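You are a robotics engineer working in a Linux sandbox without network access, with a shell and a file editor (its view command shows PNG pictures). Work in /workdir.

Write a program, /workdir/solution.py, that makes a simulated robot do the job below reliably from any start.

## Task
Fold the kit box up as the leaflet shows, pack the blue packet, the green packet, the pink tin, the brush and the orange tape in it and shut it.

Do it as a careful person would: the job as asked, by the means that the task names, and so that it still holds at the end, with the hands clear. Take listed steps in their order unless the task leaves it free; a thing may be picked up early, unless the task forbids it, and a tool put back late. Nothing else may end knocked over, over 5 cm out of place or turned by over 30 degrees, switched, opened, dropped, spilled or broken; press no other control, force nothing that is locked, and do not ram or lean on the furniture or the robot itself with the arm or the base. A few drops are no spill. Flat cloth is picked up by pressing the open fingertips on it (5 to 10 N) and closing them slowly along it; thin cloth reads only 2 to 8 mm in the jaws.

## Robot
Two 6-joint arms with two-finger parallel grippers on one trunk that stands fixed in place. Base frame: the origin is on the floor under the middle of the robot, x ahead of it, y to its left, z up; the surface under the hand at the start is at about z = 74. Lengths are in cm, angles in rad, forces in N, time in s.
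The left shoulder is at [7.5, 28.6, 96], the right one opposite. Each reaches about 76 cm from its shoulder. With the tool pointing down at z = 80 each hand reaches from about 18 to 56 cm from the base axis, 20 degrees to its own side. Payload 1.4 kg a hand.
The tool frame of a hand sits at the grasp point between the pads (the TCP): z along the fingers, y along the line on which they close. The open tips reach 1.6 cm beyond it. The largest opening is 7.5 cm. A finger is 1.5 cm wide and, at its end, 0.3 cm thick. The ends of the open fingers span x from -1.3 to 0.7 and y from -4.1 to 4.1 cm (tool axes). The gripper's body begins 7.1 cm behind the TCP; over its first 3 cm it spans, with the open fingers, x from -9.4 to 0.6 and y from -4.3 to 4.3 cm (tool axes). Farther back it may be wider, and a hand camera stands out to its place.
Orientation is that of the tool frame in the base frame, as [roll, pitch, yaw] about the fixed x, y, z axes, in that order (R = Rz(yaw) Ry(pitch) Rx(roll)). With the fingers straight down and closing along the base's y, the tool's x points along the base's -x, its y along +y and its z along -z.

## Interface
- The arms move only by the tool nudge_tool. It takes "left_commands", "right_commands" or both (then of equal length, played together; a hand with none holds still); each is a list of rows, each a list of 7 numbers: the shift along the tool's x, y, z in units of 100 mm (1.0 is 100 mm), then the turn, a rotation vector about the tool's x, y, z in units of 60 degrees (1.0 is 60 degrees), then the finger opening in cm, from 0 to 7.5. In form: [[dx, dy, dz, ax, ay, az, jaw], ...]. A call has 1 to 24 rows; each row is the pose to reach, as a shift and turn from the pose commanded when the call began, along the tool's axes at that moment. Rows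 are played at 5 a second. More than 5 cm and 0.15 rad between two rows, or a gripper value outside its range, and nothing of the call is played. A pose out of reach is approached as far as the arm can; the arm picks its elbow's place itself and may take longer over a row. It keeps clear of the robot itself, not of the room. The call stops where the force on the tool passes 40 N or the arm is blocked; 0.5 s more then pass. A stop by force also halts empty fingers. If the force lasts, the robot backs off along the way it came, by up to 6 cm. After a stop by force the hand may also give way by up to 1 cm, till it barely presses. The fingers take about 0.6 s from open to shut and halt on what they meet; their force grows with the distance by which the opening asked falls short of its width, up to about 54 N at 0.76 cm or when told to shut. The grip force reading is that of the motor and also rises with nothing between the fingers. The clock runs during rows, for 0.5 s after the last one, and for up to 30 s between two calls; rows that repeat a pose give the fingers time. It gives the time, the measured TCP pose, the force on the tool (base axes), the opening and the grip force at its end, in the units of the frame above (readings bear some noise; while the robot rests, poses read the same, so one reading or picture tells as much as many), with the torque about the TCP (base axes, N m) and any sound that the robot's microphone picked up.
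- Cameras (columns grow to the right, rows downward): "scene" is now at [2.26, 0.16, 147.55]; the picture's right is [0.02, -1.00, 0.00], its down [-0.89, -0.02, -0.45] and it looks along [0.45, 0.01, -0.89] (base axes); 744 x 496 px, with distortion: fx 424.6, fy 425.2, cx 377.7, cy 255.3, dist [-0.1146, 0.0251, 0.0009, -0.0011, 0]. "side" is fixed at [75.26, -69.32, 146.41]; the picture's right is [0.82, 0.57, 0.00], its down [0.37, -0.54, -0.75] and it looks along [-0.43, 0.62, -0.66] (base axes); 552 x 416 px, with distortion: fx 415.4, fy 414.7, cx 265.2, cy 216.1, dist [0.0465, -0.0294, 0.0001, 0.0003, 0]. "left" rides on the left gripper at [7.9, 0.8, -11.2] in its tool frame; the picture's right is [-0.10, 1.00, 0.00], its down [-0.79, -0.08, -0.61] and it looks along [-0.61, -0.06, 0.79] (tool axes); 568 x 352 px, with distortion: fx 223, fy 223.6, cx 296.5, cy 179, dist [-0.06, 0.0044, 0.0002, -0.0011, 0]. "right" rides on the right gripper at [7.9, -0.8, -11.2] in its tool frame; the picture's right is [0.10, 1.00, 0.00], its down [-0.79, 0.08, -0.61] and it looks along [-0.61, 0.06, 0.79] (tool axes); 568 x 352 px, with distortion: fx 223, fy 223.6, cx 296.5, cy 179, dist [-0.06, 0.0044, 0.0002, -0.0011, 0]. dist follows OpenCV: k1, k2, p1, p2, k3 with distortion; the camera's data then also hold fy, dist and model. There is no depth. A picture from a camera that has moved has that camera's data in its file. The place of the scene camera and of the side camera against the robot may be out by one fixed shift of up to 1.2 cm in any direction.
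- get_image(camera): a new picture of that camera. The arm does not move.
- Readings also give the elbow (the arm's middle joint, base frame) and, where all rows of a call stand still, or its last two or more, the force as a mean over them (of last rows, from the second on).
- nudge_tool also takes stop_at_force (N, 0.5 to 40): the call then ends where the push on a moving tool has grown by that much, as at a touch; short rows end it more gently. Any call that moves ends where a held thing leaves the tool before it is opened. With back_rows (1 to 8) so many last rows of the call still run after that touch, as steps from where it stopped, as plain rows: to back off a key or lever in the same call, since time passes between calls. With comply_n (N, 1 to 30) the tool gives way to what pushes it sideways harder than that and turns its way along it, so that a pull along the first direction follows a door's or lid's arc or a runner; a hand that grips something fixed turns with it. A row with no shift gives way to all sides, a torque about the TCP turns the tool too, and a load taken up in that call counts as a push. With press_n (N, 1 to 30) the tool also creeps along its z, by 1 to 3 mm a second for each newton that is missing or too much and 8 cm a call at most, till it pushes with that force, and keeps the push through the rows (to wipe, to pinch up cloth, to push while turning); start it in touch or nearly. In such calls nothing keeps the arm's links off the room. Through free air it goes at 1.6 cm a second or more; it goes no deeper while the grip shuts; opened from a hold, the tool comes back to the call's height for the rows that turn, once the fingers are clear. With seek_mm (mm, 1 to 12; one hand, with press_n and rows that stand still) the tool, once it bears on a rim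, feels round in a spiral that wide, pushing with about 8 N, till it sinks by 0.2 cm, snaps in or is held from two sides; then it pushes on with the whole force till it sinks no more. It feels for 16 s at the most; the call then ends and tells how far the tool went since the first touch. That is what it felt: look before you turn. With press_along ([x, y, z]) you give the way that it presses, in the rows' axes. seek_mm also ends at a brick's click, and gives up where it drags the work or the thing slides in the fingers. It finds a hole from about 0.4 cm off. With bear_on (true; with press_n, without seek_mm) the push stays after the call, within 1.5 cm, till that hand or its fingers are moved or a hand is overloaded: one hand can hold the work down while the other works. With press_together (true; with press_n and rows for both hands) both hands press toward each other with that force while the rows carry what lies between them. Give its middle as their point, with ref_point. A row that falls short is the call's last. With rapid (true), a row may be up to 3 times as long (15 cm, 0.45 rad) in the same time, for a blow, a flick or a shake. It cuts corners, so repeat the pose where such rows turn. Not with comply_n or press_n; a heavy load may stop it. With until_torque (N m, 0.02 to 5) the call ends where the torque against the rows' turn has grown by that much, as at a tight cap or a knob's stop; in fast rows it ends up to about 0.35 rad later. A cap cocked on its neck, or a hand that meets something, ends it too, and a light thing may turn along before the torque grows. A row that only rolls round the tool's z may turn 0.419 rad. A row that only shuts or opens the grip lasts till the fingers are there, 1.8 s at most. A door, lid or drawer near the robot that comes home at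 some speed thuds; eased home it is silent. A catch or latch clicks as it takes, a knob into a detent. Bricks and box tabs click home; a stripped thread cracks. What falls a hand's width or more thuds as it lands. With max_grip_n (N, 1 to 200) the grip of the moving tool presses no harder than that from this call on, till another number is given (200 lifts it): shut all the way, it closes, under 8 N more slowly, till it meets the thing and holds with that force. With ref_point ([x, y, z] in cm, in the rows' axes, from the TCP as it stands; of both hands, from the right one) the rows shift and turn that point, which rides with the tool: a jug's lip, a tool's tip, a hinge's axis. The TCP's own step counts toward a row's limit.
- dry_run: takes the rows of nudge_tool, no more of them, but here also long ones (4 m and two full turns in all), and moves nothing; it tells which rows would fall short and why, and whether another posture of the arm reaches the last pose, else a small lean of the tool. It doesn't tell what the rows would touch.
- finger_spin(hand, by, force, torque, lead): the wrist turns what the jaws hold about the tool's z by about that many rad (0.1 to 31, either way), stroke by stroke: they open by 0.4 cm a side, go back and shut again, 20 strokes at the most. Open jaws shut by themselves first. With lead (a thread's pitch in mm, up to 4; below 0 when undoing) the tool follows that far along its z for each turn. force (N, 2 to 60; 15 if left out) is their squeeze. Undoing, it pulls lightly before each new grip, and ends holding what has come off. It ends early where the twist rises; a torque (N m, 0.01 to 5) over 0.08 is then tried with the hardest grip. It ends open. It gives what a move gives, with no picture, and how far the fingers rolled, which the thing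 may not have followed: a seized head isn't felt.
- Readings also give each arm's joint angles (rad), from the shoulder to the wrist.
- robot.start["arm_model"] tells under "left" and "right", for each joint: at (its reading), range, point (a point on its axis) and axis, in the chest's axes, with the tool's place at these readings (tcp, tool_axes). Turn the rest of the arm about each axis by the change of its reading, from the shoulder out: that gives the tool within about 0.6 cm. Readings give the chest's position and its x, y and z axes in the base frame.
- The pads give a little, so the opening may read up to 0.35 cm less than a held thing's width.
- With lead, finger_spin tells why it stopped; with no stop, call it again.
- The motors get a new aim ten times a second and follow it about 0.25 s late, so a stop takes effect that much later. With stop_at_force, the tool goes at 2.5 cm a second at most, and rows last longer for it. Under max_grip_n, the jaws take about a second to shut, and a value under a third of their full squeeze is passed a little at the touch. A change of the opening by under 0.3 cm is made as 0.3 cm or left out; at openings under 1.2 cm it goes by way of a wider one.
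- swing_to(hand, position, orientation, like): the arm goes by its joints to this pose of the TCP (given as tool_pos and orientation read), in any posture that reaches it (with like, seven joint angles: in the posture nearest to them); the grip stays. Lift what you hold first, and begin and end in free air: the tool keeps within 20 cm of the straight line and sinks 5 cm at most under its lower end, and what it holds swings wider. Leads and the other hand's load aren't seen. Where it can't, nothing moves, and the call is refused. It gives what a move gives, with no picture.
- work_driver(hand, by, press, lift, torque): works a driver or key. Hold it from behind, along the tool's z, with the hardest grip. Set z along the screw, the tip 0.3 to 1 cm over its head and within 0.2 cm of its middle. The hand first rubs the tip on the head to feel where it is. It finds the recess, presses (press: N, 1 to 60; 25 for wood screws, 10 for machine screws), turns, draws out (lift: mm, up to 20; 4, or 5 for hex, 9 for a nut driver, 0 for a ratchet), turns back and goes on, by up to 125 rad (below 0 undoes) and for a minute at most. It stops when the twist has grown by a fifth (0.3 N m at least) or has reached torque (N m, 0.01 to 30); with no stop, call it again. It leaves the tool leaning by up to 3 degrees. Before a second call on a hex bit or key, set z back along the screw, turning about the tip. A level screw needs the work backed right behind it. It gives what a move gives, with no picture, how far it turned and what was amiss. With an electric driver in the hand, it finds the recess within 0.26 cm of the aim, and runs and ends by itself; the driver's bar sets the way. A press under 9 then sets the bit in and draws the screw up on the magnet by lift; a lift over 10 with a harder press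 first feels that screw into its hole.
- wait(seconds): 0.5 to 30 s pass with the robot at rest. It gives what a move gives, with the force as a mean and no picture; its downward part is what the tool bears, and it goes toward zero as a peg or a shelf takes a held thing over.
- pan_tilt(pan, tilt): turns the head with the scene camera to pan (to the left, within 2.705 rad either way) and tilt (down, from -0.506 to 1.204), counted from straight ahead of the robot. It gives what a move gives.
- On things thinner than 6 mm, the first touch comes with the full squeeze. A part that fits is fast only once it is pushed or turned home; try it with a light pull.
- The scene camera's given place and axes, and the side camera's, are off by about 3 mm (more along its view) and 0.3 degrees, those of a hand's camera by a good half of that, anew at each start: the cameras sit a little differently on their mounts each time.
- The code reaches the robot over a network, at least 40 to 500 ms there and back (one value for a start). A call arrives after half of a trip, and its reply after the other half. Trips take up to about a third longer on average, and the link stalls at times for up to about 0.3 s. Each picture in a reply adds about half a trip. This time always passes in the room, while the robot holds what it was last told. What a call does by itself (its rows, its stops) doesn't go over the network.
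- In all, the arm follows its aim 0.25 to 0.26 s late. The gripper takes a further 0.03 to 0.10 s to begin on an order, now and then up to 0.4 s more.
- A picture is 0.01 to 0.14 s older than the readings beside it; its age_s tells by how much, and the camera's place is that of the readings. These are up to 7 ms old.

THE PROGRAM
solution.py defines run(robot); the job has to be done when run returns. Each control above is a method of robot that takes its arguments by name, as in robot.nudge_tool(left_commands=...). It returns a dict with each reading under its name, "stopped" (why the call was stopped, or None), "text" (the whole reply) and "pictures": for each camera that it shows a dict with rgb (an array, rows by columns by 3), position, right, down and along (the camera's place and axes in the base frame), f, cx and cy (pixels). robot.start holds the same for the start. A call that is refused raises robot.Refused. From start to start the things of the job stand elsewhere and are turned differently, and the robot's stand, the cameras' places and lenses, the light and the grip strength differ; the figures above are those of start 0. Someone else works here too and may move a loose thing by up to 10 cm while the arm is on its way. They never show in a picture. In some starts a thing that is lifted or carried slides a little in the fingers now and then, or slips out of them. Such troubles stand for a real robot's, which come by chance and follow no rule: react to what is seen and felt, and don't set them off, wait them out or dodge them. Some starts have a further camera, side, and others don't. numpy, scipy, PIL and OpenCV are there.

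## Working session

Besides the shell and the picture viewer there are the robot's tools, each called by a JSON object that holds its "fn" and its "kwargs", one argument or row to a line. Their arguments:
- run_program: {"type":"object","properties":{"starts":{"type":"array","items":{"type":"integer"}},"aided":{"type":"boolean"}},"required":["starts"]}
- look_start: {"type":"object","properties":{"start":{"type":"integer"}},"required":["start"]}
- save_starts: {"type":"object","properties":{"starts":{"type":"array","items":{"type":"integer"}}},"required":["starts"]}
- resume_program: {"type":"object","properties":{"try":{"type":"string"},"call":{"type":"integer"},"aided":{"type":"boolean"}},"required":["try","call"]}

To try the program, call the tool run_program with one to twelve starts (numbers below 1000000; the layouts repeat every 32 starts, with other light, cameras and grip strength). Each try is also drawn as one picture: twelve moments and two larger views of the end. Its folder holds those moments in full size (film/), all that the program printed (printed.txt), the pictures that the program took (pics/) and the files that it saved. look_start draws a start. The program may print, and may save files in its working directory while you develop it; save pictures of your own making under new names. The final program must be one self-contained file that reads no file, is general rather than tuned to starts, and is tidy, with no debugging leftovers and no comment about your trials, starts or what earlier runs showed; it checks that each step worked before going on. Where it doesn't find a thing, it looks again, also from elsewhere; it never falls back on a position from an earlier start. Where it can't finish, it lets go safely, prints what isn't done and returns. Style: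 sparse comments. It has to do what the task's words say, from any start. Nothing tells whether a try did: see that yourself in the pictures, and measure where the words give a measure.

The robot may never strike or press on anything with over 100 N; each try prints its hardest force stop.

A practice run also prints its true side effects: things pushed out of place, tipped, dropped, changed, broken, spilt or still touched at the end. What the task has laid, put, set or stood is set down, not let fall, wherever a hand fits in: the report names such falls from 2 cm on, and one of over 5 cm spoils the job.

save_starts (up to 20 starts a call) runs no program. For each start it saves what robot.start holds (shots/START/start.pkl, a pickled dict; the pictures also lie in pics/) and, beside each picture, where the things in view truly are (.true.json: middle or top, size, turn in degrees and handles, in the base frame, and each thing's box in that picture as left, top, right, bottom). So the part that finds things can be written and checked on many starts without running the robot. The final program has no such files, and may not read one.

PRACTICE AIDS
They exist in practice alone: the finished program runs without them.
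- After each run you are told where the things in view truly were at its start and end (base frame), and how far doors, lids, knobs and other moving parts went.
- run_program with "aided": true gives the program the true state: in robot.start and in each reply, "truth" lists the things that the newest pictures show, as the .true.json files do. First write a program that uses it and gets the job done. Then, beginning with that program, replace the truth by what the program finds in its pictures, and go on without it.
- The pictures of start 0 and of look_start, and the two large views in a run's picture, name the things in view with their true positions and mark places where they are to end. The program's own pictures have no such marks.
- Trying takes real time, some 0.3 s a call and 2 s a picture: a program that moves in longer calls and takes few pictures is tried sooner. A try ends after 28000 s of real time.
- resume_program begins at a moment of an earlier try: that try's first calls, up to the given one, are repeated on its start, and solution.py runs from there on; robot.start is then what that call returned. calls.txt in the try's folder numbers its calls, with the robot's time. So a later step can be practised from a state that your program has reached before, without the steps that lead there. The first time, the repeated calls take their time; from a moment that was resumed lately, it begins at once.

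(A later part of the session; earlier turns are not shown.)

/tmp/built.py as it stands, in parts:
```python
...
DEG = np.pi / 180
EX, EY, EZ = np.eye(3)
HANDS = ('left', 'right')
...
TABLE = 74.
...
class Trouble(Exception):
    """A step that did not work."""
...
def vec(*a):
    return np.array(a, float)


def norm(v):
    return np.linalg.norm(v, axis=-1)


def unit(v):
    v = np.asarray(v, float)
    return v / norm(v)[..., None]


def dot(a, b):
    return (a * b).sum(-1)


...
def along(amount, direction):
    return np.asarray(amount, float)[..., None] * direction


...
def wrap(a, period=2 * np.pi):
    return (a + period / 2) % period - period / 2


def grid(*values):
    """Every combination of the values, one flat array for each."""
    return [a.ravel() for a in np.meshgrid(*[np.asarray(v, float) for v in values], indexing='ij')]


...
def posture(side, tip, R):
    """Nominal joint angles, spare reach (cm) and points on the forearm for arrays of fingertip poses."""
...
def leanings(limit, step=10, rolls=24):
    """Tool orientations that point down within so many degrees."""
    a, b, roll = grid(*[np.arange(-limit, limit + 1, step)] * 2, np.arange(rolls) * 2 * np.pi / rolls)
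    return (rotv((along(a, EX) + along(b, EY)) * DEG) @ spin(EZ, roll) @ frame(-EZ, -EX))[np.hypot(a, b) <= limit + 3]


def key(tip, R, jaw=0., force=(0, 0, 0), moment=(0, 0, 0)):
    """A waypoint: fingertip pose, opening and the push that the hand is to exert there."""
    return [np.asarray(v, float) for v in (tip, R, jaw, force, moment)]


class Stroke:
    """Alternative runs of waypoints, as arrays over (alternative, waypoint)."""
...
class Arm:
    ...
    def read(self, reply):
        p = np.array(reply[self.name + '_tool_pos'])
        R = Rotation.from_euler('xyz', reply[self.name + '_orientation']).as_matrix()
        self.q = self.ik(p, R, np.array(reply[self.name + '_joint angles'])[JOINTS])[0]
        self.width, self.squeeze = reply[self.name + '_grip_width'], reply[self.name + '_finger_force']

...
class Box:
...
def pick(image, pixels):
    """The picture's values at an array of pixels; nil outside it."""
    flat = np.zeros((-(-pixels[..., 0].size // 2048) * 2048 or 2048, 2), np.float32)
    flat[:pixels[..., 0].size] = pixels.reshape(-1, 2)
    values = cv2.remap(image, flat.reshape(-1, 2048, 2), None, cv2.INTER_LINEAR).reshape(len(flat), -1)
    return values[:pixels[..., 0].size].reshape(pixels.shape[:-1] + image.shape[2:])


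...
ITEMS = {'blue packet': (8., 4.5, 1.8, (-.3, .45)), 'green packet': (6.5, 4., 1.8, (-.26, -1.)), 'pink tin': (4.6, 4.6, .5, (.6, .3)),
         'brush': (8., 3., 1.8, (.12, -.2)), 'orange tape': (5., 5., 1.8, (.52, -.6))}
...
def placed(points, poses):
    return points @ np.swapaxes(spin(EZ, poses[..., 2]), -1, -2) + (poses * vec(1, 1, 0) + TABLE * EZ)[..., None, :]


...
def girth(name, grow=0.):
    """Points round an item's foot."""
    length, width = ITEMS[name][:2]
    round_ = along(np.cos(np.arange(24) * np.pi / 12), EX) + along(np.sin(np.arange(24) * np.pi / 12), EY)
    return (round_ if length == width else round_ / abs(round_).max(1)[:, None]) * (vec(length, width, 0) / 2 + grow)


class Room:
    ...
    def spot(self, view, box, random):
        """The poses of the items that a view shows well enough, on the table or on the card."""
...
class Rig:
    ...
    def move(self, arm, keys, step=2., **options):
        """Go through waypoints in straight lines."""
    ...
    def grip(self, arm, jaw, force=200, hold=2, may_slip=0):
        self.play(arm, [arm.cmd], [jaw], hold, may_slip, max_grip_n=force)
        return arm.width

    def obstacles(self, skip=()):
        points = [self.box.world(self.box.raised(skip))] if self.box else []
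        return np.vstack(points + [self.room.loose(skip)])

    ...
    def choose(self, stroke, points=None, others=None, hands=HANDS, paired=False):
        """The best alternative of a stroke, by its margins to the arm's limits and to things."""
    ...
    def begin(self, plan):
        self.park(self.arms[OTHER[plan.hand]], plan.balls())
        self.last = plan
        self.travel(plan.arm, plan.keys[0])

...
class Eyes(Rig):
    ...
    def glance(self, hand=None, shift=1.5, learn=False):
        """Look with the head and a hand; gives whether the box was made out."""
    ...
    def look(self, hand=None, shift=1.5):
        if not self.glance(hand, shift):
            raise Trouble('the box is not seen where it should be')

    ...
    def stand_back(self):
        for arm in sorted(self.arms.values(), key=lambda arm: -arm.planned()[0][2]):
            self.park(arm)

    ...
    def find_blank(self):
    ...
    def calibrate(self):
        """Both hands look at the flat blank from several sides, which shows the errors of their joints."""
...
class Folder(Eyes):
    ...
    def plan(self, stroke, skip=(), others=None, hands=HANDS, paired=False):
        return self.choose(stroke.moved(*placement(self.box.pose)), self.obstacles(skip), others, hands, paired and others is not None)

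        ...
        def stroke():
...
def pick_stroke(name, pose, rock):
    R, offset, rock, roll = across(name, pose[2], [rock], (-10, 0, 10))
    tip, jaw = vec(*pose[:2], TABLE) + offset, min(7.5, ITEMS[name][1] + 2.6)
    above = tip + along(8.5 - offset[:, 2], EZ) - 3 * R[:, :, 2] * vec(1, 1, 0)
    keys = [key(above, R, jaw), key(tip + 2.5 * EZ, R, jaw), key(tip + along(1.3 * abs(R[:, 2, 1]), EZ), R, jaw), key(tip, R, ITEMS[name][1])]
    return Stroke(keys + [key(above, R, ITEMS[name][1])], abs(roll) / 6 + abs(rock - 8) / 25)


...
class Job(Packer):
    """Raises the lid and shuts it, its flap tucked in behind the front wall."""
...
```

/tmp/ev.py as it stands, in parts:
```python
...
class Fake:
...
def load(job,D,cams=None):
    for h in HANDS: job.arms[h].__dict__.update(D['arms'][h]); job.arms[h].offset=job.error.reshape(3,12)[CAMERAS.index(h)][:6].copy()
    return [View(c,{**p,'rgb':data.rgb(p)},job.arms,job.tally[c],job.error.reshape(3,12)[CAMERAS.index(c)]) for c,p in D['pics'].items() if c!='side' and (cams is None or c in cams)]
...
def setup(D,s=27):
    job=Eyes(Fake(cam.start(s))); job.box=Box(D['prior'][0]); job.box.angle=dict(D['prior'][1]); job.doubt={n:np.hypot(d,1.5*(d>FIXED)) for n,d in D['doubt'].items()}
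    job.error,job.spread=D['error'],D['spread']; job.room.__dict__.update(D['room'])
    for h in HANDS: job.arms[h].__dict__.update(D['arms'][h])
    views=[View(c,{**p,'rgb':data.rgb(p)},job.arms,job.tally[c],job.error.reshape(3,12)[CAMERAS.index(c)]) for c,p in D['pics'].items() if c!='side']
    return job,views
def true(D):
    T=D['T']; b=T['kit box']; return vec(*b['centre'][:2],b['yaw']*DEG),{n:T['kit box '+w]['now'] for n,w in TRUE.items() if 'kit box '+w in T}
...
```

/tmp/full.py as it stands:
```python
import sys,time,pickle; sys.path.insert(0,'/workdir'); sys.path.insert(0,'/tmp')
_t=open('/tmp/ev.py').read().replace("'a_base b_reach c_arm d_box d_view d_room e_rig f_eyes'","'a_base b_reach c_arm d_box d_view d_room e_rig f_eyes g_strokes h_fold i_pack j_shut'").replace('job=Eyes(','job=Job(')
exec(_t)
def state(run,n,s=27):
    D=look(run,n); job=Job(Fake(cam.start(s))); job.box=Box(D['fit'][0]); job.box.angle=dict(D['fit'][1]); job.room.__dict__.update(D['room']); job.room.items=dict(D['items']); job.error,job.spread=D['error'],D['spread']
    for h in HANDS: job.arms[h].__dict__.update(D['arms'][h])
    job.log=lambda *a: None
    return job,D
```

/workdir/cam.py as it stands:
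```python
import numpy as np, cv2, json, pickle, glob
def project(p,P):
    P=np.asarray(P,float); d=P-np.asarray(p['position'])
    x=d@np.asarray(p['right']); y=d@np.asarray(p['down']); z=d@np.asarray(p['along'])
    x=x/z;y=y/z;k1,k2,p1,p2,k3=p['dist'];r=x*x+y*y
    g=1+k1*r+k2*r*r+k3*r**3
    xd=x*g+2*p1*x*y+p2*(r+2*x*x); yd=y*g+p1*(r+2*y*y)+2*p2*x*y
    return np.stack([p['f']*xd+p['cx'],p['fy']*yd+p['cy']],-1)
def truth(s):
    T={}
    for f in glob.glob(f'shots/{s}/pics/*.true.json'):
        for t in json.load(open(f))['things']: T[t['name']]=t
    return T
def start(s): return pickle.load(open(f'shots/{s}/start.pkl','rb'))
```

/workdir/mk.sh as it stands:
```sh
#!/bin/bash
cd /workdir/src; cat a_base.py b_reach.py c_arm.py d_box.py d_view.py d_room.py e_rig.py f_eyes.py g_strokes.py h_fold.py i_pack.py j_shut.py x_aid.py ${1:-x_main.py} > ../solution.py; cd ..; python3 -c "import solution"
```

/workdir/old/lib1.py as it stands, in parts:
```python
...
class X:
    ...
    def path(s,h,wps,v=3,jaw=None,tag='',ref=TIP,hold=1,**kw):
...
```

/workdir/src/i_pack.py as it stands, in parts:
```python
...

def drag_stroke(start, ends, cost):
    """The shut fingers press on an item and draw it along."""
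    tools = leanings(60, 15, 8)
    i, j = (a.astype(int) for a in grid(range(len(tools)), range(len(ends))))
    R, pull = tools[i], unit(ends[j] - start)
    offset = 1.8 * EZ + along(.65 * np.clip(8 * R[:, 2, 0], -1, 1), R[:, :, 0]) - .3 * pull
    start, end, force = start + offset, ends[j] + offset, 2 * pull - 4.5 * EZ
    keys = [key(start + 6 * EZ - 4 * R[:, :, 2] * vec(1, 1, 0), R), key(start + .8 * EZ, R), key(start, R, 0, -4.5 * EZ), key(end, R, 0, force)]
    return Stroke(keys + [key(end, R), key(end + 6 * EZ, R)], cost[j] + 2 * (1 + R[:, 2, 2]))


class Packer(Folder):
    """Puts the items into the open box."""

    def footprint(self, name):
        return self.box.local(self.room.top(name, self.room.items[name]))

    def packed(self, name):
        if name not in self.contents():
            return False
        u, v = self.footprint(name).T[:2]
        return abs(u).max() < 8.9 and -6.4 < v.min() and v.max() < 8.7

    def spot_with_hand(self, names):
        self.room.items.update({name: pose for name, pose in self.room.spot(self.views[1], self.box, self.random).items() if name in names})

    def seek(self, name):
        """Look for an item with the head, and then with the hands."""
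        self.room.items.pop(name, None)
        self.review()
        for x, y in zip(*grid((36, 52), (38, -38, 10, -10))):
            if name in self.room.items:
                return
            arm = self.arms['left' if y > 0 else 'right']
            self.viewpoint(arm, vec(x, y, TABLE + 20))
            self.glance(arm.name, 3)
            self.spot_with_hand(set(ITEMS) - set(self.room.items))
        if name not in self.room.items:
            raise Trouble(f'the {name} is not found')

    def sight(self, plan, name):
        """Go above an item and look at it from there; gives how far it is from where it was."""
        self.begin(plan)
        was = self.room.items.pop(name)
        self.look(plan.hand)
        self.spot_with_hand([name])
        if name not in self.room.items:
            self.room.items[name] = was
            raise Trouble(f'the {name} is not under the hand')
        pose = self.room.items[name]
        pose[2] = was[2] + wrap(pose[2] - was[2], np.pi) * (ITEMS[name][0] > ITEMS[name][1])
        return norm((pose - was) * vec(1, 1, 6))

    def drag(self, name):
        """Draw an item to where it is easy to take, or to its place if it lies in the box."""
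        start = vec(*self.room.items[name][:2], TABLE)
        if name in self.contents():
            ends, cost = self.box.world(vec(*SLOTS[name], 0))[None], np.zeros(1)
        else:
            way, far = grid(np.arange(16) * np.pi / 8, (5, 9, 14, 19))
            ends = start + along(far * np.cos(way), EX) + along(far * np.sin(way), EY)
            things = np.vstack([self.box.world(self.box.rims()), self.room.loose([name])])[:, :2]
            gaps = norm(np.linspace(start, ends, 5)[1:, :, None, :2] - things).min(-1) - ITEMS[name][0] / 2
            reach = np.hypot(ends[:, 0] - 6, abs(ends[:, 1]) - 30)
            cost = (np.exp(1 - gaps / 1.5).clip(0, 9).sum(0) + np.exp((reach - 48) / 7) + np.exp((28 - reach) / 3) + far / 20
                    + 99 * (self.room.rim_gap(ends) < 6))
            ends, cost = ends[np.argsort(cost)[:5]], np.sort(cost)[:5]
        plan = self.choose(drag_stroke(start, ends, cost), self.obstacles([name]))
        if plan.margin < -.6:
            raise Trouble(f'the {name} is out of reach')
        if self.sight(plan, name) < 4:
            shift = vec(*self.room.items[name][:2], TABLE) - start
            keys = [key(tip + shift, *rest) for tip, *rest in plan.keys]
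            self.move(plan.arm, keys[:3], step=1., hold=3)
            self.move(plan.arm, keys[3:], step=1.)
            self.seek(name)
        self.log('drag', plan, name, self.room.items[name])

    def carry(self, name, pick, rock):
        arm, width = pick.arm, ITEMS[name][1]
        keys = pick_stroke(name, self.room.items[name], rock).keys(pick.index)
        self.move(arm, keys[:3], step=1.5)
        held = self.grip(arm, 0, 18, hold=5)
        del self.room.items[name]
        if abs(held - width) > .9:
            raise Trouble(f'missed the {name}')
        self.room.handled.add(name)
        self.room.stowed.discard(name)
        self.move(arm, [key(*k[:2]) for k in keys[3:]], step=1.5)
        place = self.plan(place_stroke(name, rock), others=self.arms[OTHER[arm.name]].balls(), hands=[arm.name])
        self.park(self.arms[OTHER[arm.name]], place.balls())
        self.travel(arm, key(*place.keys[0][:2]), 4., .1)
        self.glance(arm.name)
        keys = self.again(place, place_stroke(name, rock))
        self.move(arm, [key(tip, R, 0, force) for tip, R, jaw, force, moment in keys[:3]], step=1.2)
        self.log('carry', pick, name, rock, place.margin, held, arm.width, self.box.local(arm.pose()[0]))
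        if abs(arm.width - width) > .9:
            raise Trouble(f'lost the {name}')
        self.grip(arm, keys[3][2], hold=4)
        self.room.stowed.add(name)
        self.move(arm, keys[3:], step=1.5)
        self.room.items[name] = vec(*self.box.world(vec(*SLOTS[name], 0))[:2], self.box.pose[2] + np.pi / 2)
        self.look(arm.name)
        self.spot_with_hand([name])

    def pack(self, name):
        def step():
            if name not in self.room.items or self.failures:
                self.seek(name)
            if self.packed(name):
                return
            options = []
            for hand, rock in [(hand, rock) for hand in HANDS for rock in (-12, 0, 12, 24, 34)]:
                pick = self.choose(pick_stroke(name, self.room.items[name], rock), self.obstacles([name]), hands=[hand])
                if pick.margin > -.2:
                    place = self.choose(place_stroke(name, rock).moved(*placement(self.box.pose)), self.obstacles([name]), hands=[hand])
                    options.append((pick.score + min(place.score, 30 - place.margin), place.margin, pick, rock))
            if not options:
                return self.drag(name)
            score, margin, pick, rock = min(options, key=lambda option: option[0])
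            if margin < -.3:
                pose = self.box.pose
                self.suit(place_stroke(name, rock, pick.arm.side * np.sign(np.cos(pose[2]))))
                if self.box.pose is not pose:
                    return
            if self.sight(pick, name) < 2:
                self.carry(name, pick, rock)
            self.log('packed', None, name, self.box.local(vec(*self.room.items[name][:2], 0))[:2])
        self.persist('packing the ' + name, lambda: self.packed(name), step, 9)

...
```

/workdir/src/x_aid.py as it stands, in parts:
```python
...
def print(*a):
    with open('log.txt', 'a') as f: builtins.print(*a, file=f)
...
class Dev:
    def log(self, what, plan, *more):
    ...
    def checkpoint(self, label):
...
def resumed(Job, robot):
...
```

```bash
cd /workdir; sed -n 1,110p src/d_view.py; cat > /tmp/t1.py <<'E'
exec(open('/tmp/full.py').read())
import glob
for run,ns,name,h in (('122_start61',(695,707,722,727),'pink tin','right'),('122_start48',(827,837,848),'brush','left')):
    for k in ns:
        D=look(run,k); s=int(run.split('start')[1])%32
        job,views=setup(D,s); job.box=Box(D['fit'][0]); job.box.angle=dict(D['fit'][1])
        t=D['T'][name]
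        for v in views:
            f=job.room.spot(v,job.box,job.random)
            print(run,k,v.camera,'C',v.C,'true',t['centre'],t['size'],'found',name in f,job.room.misfit[name])
        p=D['pics'][h]; print('   raw cam',p['position'], 'true box',true(D)[0],'est',D['fit'][0])
E
python3 /tmp/t1.py
```

```text
# ---------------------------------------------------------------- pictures

CAMERAS = ('scene', 'left', 'right')
TONES = np.array([(0, 0), (.17, -.27), (-.24, -.15)])    # grey, card, table, as log(red / green), log(blue / green)
SHROUD = np.vstack([BALLS + vec(0, 0, 0, .9, 0)] + [[0, .3 * s, 0, 2.1, .5 * s] for s in (1, -1)] + [[-4.4, 0, -8.6, 4.2, 0]])


def smooth(image, width):
    return cv2.GaussianBlur(np.asarray(image, np.float32), (0, 0), width)


def pick(image, pixels):
    """The picture's values at an array of pixels; nil outside it."""
    flat = np.zeros((-(-pixels[..., 0].size // 2048) * 2048 or 2048, 2), np.float32)
    flat[:pixels[..., 0].size] = pixels.reshape(-1, 2)
    values = cv2.remap(image, flat.reshape(-1, 2048, 2), None, cv2.INTER_LINEAR).reshape(len(flat), -1)
    return values[:pixels[..., 0].size].reshape(pixels.shape[:-1] + image.shape[2:])


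def search(score, crowd, jitter, random, rounds=7):
    """The parameters with the highest score, bred from a first crowd of guesses."""
    for k in range(rounds):
        scores = score(crowd)
        elite = crowd[np.argsort(-scores)[:12]]
        crowd = np.vstack([elite[:3], np.repeat(elite, 10, 0) + jitter * .65 ** k * random.normal(size=(10 * len(elite), len(elite[0])))])
    return elite[0], scores.max()


class View:
    """A picture as maps of brightness and of likeness to card and table, and where its camera was."""

    def __init__(self, camera, picture, arms, tally, error):
        self.camera, self.arm, self.dist = camera, arms.get(camera), np.array(picture['dist'], float)
        self.K = np.array([[picture['f'], 0, picture['cx']], [0, picture['fy'], picture['cy']], [0, 0, 1]])
        R = Rotation.from_matrix(np.c_[picture['right'], picture['down'], picture['along']]).as_matrix()
        p, Q = self.arm.fk(self.arm.q)[:2] if self.arm else (np.zeros(3), np.eye(3))
        self.mount = Q.T @ R, Q.T @ (picture['position'] - p)
        self.q = self.arm and self.arm.true_q() - self.arm.offset
        self.place(error)

        logs = np.log(smooth(picture['rgb'], .7) + 4)
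        tone, light = logs[..., ::2] - logs[..., 1:2], logs.mean(2)
        tally += np.histogram2d(*tone[::3, ::3][light[::3, ::3] > 3].T, 160, [(-.8, .8)] * 2)[0]
        density, shifts = np.log(smooth(tally / tally.sum(), 2) + 2e-5), np.array(grid(*[np.arange(-.25, .25, .005)] * 2)).T
        cast = shifts[pick(density, (shifts[:, None] + TONES)[..., ::-1] * 100 + 79.5).sum(1).argmax()]
        self.tone = (tone - cast).astype(np.float32)
        card, table = np.moveaxis(self.tone @ np.linalg.inv(TONES[1:]), -1, 0)
        grey = smooth(card + table, 1) < .5
        odd = smooth(np.maximum.reduce([-card, -table, card + table - 1.2]), 1) > .7
        self.robot = cv2.dilate((self.shrouded(arms.values(), light.shape) & grey).astype(np.uint8), np.ones((3, 3))) > 0
        clear = cv2.erode((~self.robot & ~odd).astype(np.uint8), np.ones((3, 3)), borderValue=0)
        self.maps = np.dstack([card.clip(0, 1), table.clip(0, 1), light, clear]).astype(np.float32)

    def place(self, error):
        """Set the camera's pose, given the errors of the arm's six joints and of the mount."""
        p, R, P, A = self.arm.fk(self.q + error[:6]) if self.arm else (np.zeros(3), np.eye(3), 0, np.zeros((6, 3)))
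        self.R, self.C = R @ rotv(error[9:]) @ self.mount[0], p + R @ (self.mount[1] + error[6:9])
        self.twists = np.c_[np.r_[cross(A, self.C - P).T, A.T], np.kron(np.eye(2), R)]

    def pixels(self, points):
        x, y, z = np.moveaxis((points - self.C) @ self.R, -1, 0)
        x, y, (k1, k2, p1, p2, k3) = x / z.clip(.5), y / z.clip(.5), self.dist
        r = np.minimum(x * x + y * y, 3.5)
        g = 1 + r * (k1 + r * (k2 + r * k3)) + 9 * (z < 1)
        bent = np.stack([x * g + 2 * p1 * x * y + p2 * (r + 2 * x * x), y * g + p1 * (r + 2 * y * y) + 2 * p2 * x * y], -1)
        return bent * self.K[[0, 1], [0, 1]] + self.K[:2, 2]

    def shrouded(self, arms, shape):
        """The pixels that may show the robot."""
        balls = [np.linspace((11, -35, 87, 6.5), (11, 35, 87, 6.5), 19)]
        for arm in arms:
            tip, R = arm.pose()
            balls.append(np.c_[on_hand(SHROUD, tip, R, arm.width), SHROUD[:, 3]])
            joints = np.vstack([tip + R @ vec(-4.4, 0, -18), posture(arm.side, tip, R)[2], vec(6, 30 * arm.side, 96)])
            if arm is not self.arm:
                balls.append(np.pad(np.linspace(joints[:-1], joints[1:], 5).reshape(-1, 3), ((0, 0), (0, 1)), constant_values=7.))
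        balls = np.vstack(balls)
        middle, radius = (balls[:, :3] - self.C) @ self.R, balls[:, 3]
        spare = np.sqrt(np.maximum(dot(middle, middle) - radius ** 2, 0))
        row, column = grid(range(2, shape[0], 4), range(2, shape[1], 4))
        rays = unit(np.c_[cv2.undistortPoints(np.c_[column, row][:, None], self.K, self.dist)[:, 0], np.ones(len(row))])
        hit = ((rays @ middle.T > spare) & (spare > 2)).any(1).reshape(len(range(2, shape[0], 4)), -1)
        return cv2.resize(hit.astype(np.uint8), shape[::-1]) > 0

    def likeness(self, points, kind):
        """From -1 to 1, how much these points look like card (0) or table (1); nil where they are hidden."""
        values = pick(self.maps, self.pixels(points))
        return (2 * values[..., kind] - 1) * values[..., 3]


def outline_samples():
    """Points on the panels' edges: panel, place, outward direction, whether it is a crease."""
    rows = []
    for i, (name, panel) in enumerate(PANELS.items()):
        hinged = [p for n, p in PANELS.items() if p.parent and name in (n, p.parent)]
        for a, b in zip(panel.corners, np.roll(panel.corners, -1, 0)):
            for share in np.linspace(0, 1, 2 * int(norm(b - a) / .75) + 1)[1::2]:
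                p = a + (b - a) * share
                if not (name == 'inner' and p[1] < -19.8 and 3.6 < abs(p[0]) < 7.8):
                    rows.append((i, p, cross(unit(b - a), EZ), any(abs((p - h.crease) @ h.out) < .01 and np.ptp((h.corners - p) @ h.axis)
                                                                   >= 2 * abs(((h.corners - p) @ h.axis)).max() - np.ptp(h.corners @ h.axis)
                                                                   for h in hinged)))
    return [np.array(column) for column in zip(*rows)]


NAMES = list(PANELS)
OWNER, SPOT, OUTWARD, HINGED = outline_samples()
KIN = np.array([[other in family(name) for other in NAMES] for name in NAMES])
FENCES = np.array([np.resize([np.r_[n[:2], -n @ a] for a, b in zip(p.corners, np.roll(p.corners, -1, 0))
122_start61 695 scene C [  2.86  -0.41 147.85] true [66.1, -37.0, 74.8] [4.6, 4.6, 1.7] found True (array([0.93, 0.69], dtype=float32), array([ 65.83, -36.12,  -2.62]))
122_start61 695 right C [ 50.77 -35.09  87.89] true [66.1, -37.0, 74.8] [4.6, 4.6, 1.7] found True (array([0.98, 0.85], dtype=float32), array([ 67.7 , -35.09,  -3.66]))
   raw cam [ 50.6  -36.28  87.25] true box [44.4  -7.7   0.17] est [44.05 -7.38  0.18]
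122_start61 707 scene C [  2.86  -0.41 147.85] true [66.1, -37.0, 74.8] [4.6, 4.6, 1.7] found True (array([0.67, 0.68], dtype=float32), array([ 65.65, -36.04,   1.19]))
122_start61 707 right C [ 53.62 -43.82  88.8 ] true [66.1, -37.0, 74.8] [4.6, 4.6, 1.7] found True (array([0.97, 0.89], dtype=float32), array([ 67.48, -35.2 ,   4.61]))
   raw cam [ 52.88 -44.68  87.88] true box [44.4  -7.7   0.17] est [44.1  -7.36  0.18]
122_start61 722 scene C [  2.86  -0.41 147.85] true [66.1, -37.0, 74.8] [4.6, 4.6, 1.7] found False (array([-0.13,  0.77], dtype=float32), array([45.56, 26.66, -0.05]))
122_start61 722 right C [ 53.06 -28.49  88.36] true [66.1, -37.0, 74.8] [4.6, 4.6, 1.7] found True (array([0.99, 0.83], dtype=float32), array([ 68.13, -35.5 ,  -1.68]))
   raw cam [ 52.94 -29.57  87.67] true box [44.4  -7.7   0.17] est [44.06 -7.38  0.18]
122_start61 727 scene C [  2.86  -0.41 147.85] true [66.1, -37.0, 74.8] [4.6, 4.6, 1.7] found False (array([0.24, 0.52], dtype=float32), array([ 66.3 , -36.46,   0.08]))
122_start61 727 right C [ 53.99 -27.57  88.86] true [66.1, -37.0, 74.8] [4.6, 4.6, 1.7] found True (array([0.99, 0.82], dtype=float32), array([ 68.32, -35.52,   1.7 ]))
   raw cam [ 53.8  -28.69  88.13] true box [44.4  -7.7   0.17] est [44.06 -7.38  0.18]
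122_start48 827 scene C [  3.54  -0.32 147.3 ] true [68.9, 33.5, 74.9] [8.0, 3.0, 1.9] found False (array([0.02, 0.63], dtype=float32), array([69.93, 32.82,  1.41]))
122_start48 827 left C [57.58 24.36 90.11] true [68.9, 33.5, 74.9] [8.0, 3.0, 1.9] found False (array([0.01, 0.94], dtype=float32), array([70.7 , 32.78,  1.52]))
   raw cam [57.73 24.2  88.78] true box [45.4  -8.6   0.24] est [46.34 -9.16  0.24]
122_start48 837 scene C [  3.54  -0.32 147.3 ] true [68.9, 33.5, 74.9] [8.0, 3.0, 1.9] found False (array([0.02, 0.55], dtype=float32), array([69.59, 32.66,  1.56]))
122_start48 837 left C [59.71 43.36 89.09] true [68.9, 33.5, 74.9] [8.0, 3.0, 1.9] found True (array([0.23, 0.93], dtype=float32), array([70.4 , 32.82,  1.34]))
   raw cam [58.8  43.23 88.3 ] true box [45.4  -8.6   0.24] est [46.4  -9.17  0.23]
122_start48 848 scene C [  3.54  -0.32 147.3 ] true [68.9, 33.5, 74.9] [8.0, 3.0, 1.9] found False (array([0.02, 0.57], dtype=float32), array([69.44, 32.67,  1.6 ]))
122_start48 848 left C [59.74 43.43 89.01] true [68.9, 33.5, 74.9] [8.0, 3.0, 1.9] found True (array([0.27, 0.94], dtype=float32), array([70.31, 32.84,  1.32]))
   raw cam [58.83 43.29 88.22] true box [45.4  -8.6   0.24] est [46.39 -9.18  0.23]
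```

```bash
cd /workdir; sed -n 75,140p src/b_reach.py; cat /tmp/cam.py | head -30; cat > /tmp/t2.py <<'E'
exec(open('/tmp/full.py').read())
import json,glob
job=Job(Fake(cam.start(0)))
for s in range(32):
    T={}
    for f in glob.glob(f'shots/{s}/pics/*.true.json'):
        J=json.load(open(f)); J=J if isinstance(J,list) else J.get('things',J)
        for t in J: T[t['name']]=t
    out=[]
    for n in ITEMS:
        if n not in T: out.append(n[:5]+' ?'); continue
        c=T[n]['centre']; reach=np.hypot(c[0]-6,abs(c[1])-30)
        if reach<50: continue
        pose=vec(c[0],c[1],T[n]['yaw']*DEG)
        best=max((job.choose(pick_stroke(n,pose,r),None,hands=[h]).margin,r) for h in HANDS for r in (0,12,24,34))
        out.append('%s (%.0f,%.0f,%.0f) r%.0f m%.1f@%d'%(n[:5],c[0],c[1],T[n]['yaw'],reach,*best))
    print(s,'; '.join(out))
E
python3 /tmp/t2.py
```

```text
    return (on_hand(HULL, tip, R, jaw)[..., 2] - HULL[:, 3]).min(-1) - TABLE


def hand_gap(tip, R, jaw, points):
    """A lower bound of the distance from the hand to the nearest of the points."""
    x, y, z = np.moveaxis((points - tip[..., None, :]) @ R, -1, 0)
    y, back = abs(y), -z
    wide = y - np.asarray(jaw)[..., None] / 2
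    finger = np.maximum.reduce([x - .65, (-x - .65 - back) * .71, -x - 8, -wide, (wide - .3 - .34 * back) * .95, z, back - 8.7])
    body = np.maximum.reduce([x - .6, -x - 9.4, y - 4.3, 8.7 - back, back - 22])
    camera = np.maximum.reduce([x - 10.2, -x, y - 2.8, 10.4 - back, back - 15.5])
    return np.minimum(np.minimum(finger, body), camera).min(-1, initial=99.)


def strained(tip, R, force):
    """Roughly the pose to command so that the fingertips push with that force; and the wrist's twist."""
    lever = R @ vec(4.41, 0, 21.1)
    twist = cross(lever, force) / 900
    return tip + cross(twist, lever) + .2 * force, rotv(twist) @ R, norm(twist)


def leanings(limit, step=10, rolls=24):
    """Tool orientations that point down within so many degrees."""
    a, b, roll = grid(*[np.arange(-limit, limit + 1, step)] * 2, np.arange(rolls) * 2 * np.pi / rolls)
    return (rotv((along(a, EX) + along(b, EY)) * DEG) @ spin(EZ, roll) @ frame(-EZ, -EX))[np.hypot(a, b) <= limit + 3]


def key(tip, R, jaw=0., force=(0, 0, 0), moment=(0, 0, 0)):
    """A waypoint: fingertip pose, opening and the push that the hand is to exert there."""
    return [np.asarray(v, float) for v in (tip, R, jaw, force, moment)]


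class Stroke:
    """Alternative runs of waypoints, as arrays over (alternative, waypoint)."""

    def __init__(self, keys, cost=0., end=0., **traits):
        shapes = ((3,), (3, 3), (), (3,), (3,))
        n = np.broadcast_shapes((1,), *[v.shape[:v.ndim - len(s)] for k in keys for v, s in zip(k, shapes)])
        self.tip, self.R, self.jaw, self.force, self.moment = (
            np.stack([np.broadcast_to(k[i], n + s) for k in keys], 1) for i, s in enumerate(shapes))
        self.cost, self.end, self.index = np.zeros(n) + cost, np.zeros(n) + end, np.arange(n[0])
        self.__dict__.update(traits)

    def only(self, chosen):
        new = Stroke.__new__(Stroke)
        new.__dict__ = {name: v[chosen] for name, v in self.__dict__.items()}
        return new

    def moved(self, R, t):
        new = self.only(slice(None))
        new.tip, new.R, new.force, new.moment = self.tip @ R.T + t, R @ self.R, self.force @ R.T, self.moment @ R.T
        return new

    def keys(self, i=0):
        return [key(*k) for k in zip(self.tip[i], self.R[i], self.jaw[i], self.force[i], self.moment[i])]

    def balls(self, side):
        poses = (self.tip, self.R), strained(self.tip, self.R, self.force)[:2]
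        return np.concatenate([covering(tip, R, self.jaw, posture(side, tip, R)[2]) for tip, R in poses], 1)

0 
1 brush (63,35,104) r58 m-0.6@34
2 blue  (63,-43,-2) r58 m4.0@34; pink  (65,-28,5) r59 m3.7@34
3 blue  (59,-18,159) r54 m6.4@34
4 blue  (66,-30,-73) r60 m-2.2@34; green (57,-35,11) r51 m6.6@24; orang (63,34,-2) r57 m5.2@34
5 pink  (65,-9,-3) r63 m0.2@34; brush (66,46,-129) r62 m0.6@34; orang (53,50,22) r51 m6.6@24
6 green (54,-53,97) r53 m3.4@34; pink  (67,-28,-65) r61 m1.7@34
7 green (66,-29,42) r60 m2.5@34; pink  (68,-40,129) r63 m0.4@34; orang (65,33,135) r59 m3.3@34
8 green (59,-39,100) r54 m4.9@34; orang (54,52,40) r53 m6.6@34
9 pink  (57,-24,35) r52 m6.6@34; brush (64,47,135) r60 m0.8@34
10 blue  (61,-30,-49) r55 m3.7@34
11 green (62,-37,159) r56 m5.9@34; pink  (65,-28,-102) r59 m3.7@34; brush (54,52,142) r53 m2.5@34; orang (70,37,-47) r64 m-1.1@34
12 blue  (65,-30,-83) r59 m-2.6@34
13 blue  (61,-26,58) r56 m3.4@24; orang (56,41,147) r51 m6.6@24
14 blue  (56,-34,-132) r50 m6.5@34; pink  (68,-36,173) r62 m0.0@34
15 orang (51,57,40) r52 m6.6@34
16 green (78,-32,78) r72 m-14.1@34; brush (57,32,28) r51 m6.6@34
17 
18 
19 blue  (59,-28,77) r53 m4.4@24
20 green (59,-41,97) r54 m4.9@34; pink  (62,-27,-106) r56 m6.4@34; orang (66,25,80) r60 m2.4@34
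21 green (60,-16,-135) r55 m5.6@34; pink  (65,-0,26) r66 m-2.9@34
22 green (58,-46,2) r55 m6.6@34
23 green (72,-22,-70) r66 m-7.9@34
24 
25 green (60,-37,-148) r54 m5.7@34; pink  (75,-38,47) r70 m-6.5@34; orang (58,43,95) r53 m6.5@34
26 orang (66,21,-64) r61 m1.7@34
27 pink  (58,-34,19) r52 m6.6@34; orang (63,33,-150) r57 m5.5@34
28 blue  (69,-23,122) r63 m-3.2@34
29 pink  (66,-37,-148) r61 m1.8@34
30 pink  (61,-32,164) r55 m6.6@34; brush (50,58,32) r52 m6.5@34
31 cat: /tmp/cam.py: No such file or directory
```

```bash
cd /workdir; cat > /tmp/e1.py <<'E'
import sys; sys.path.append('/tmp'); from sub import *
P='/workdir/src/i_pack.py'
s=open(P).read()
a=s.index('def drag_stroke'); b=s.index('class Packer')
s=s[:a]+'''def drag_stroke(name, pose, ends, cost):
    """The shut fingers reach behind an item, or else press on it, and draw it along."""
    tools, start = leanings(60, 12, 8), vec(*pose[:2], TABLE)
    i, j, behind = (a.astype(int) for a in grid(range(len(tools)), range(len(ends)), (0, 1)))
    R, pull, rim = tools[i], unit(ends[j] - start), placed(girth(name), pose) - start
    rear = norm(rim)[(pull @ unit(rim).T).argmin(1)] + 1.3 + .5 * np.clip(-dot(R[:, :, 2], pull), 0, 1)
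    offset = along(1.8 - 1.4 * behind, EZ) + along(.65 * np.clip(8 * R[:, 2, 0], -1, 1), R[:, :, 0]) - along(rear * behind, pull)
    start, end, press = start + offset, ends[j] + offset + along(1.3 * behind, pull), along(1.5 * behind - 4.5, EZ)
    keys = [key(start + 7 * EZ - 4 * R[:, :, 2] * vec(1, 1, 0), R), key(start + 2.2 * EZ, R), key(start, R, 0, press), key(end, R, 0, 2 * pull + press)]
    return Stroke(keys + [key(end - .7 * pull, R), key(end - pull + 7 * EZ, R)], cost[j] + 2 * (1 + R[:, 2, 2]) + 5 * (1 - behind), behind=behind)


'''+s[b:]
open(P,'w').write(s)
sub(P,'''        self.begin(plan)
        was = self.room.items.pop(name)
        self.look(plan.hand)
        self.spot_with_hand([name])
        if name not in self.room.items:
            self.room.items[name] = was
            raise Trouble(f'the {name} is not under the hand')
        pose = self.room.items[name]
        pose[2] = was[2] + wrap(pose[2] - was[2], np.pi) * (ITEMS[name][0] > ITEMS[name][1])
        return norm((pose - was) * vec(1, 1, 6))
''','''        self.begin(plan)
        was = self.room.items.pop(name)
        self.glance(plan.hand)
        self.spot_with_hand([name])
        if name not in self.room.items and len(self.failures) < 2:
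            raise Trouble(f'the {name} is not under the hand')
        pose = self.room.items.setdefault(name, was)
        pose[2] = was[2] + wrap(pose[2] - was[2], np.pi) * (ITEMS[name][0] > ITEMS[name][1])
        ray = unit((pose - self.views[1].C) * vec(1, 1, 0))
        if norm(pose - was) < 3.5:
            pose -= (pose - was) @ ray / 2 * ray              # along its ray the hand's camera is no surer than the head's
        return norm((pose - was) * vec(1, 1, 6))
''')
sub(P,'''        plan = self.choose(drag_stroke(start, ends, cost), self.obstacles([name]))
        if plan.margin < -.6:
            raise Trouble(f'the {name} is out of reach')
        if self.sight(plan, name) < 4:
''','''        plan = self.choose(drag_stroke(name, self.room.items[name], ends, cost), self.obstacles([name]))
        if plan.margin < -.6:
            raise Trouble(f'the {name} is out of reach')
        if self.sight(plan, name) < 3:
''')
sub(P,'''            self.seek(name)
        self.log('drag', plan, name, self.room.items[name])
''','''            self.seek(name)
            if norm(self.room.items[name][:2] - start[:2]) < 2:
                self.failures.append(plan)
        self.log('drag', plan, name, plan.stroke.behind, start[:2], plan.keys[3][0][:2], self.room.items[name], plan.keys[0][1][2])
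''')
sub(P,'''        self.move(arm, keys[:3], step=1.5)
        held = self.grip(arm, 0, 18, hold=5)
''','''        self.move(arm, keys[:2] + [key(*keys[2][:3], -min(len(self.failures), 3) * EZ)], step=1.5)
        held = self.grip(arm, 0, 18, hold=5)
''')
sub(P,'''            if name not in self.room.items or self.failures:
                self.seek(name)
''','''            if name not in self.room.items:
                self.seek(name)
''')
sub(P,'''                if pick.margin > -.2:
''','''                stretched = posture(pick.arm.side, *pick.keys[3][:2])[1] < 3.3 - len(self.failures) % 4
                if pick.margin > -.2 and not stretched:
''')
sub(P,"self.packed(name), step, 9)","self.packed(name), step, 12)")
E
python3 /tmp/e1.py; cat > /tmp/q3.py <<'E'


class Trial(Dev, Job):
    def seek(self, name):
        super().seek(name); print('   true', name, np.array(self.robot.T[name]['centre']), self.robot.T[name]['yaw'])
    def suit(self, *a): pass


def run(robot):
    job, at = resumed(Trial, robot)
    job.find_blank(); job.calibrate(); job.checkpoint('cal'); job.log('cal', None, {n[:5]: p[:2].round() for n, p in job.room.items.items()})
    for name in ITEMS:
        p = job.room.items.get(name)
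        if p is not None and np.hypot(p[0] - 6, abs(p[1]) - 30) < 56.5: continue
        try: job.pack(name)
        except Exception:
            import traceback; print(traceback.format_exc()[-300:])
    job.stand_back()
E
./mk.sh /tmp/q3.py; cat > /tmp/t3.py <<'E'
exec(open('/tmp/full.py').read())
job,D=state('122_start48',843,16)
for name,pose in (('brush',vec(69.9,32.6,1.4)),('green packet',vec(78,-32,1.36)),('pink tin',vec(75,-38,0)),('green packet',vec(72,-22,-1.2)),('pink tin',vec(65,0,0))):
    job.room.items={name:pose}
    job.sight=lambda *a: 9; job.log=lambda w,p,*a: print(w,p.hand,round(p.margin,1),*a,p.margins); t=time.time()
    job.room.leaflet=vec(85,0,0)
    try: job.drag(name)
    except Trouble as e: print(e)
    print(time.time()-t)
E
python3 /tmp/t3.py
```

```text
drag left 1.9 brush [1] [69.9 32.6] [54.05 39.17] [69.9 32.6  1.4] [-0.   -0.74 -0.67] [ 3.78  5.37  1.91  4.05  9.   26.4   8.68 11.2   5.89]
0.2574799060821533
drag right 0.8 green packet [0] [ 78. -32.] [ 58.94 -31.36] [ 78.   -32.     1.36] [-0.17 -0.86 -0.48] [ 2.04  4.11  0.76  4.63  9.   25.79 12.6  10.08  8.03]
0.2535686492919922
drag right 1.0 pink tin [1] [ 75. -38.] [ 59.9  -43.59] [ 75. -38.   0.] [-0.17 -0.86 -0.48] [ 1.03  5.35  0.95  1.83  9.   24.2  14.98  8.73 22.26]
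0.263838529586792
drag right 0.5 green packet [1] [ 72. -22.] [ 56.56 -27.75] [ 72.  -22.   -1.2] [-0.36 -0.72 -0.59] [ 1.75  5.38  0.51  4.98  9.   26.15 10.82 11.89  4.27]
0.2648885250091553
drag left 0.7 pink tin [1] [65.  0.] [58.63 14.57] [65.  0.  0.] [-0.55  0.55 -0.63] [ 0.88  5.5   1.72  3.44  9.   20.64 18.73 13.28  0.66]
0.2586042881011963
```

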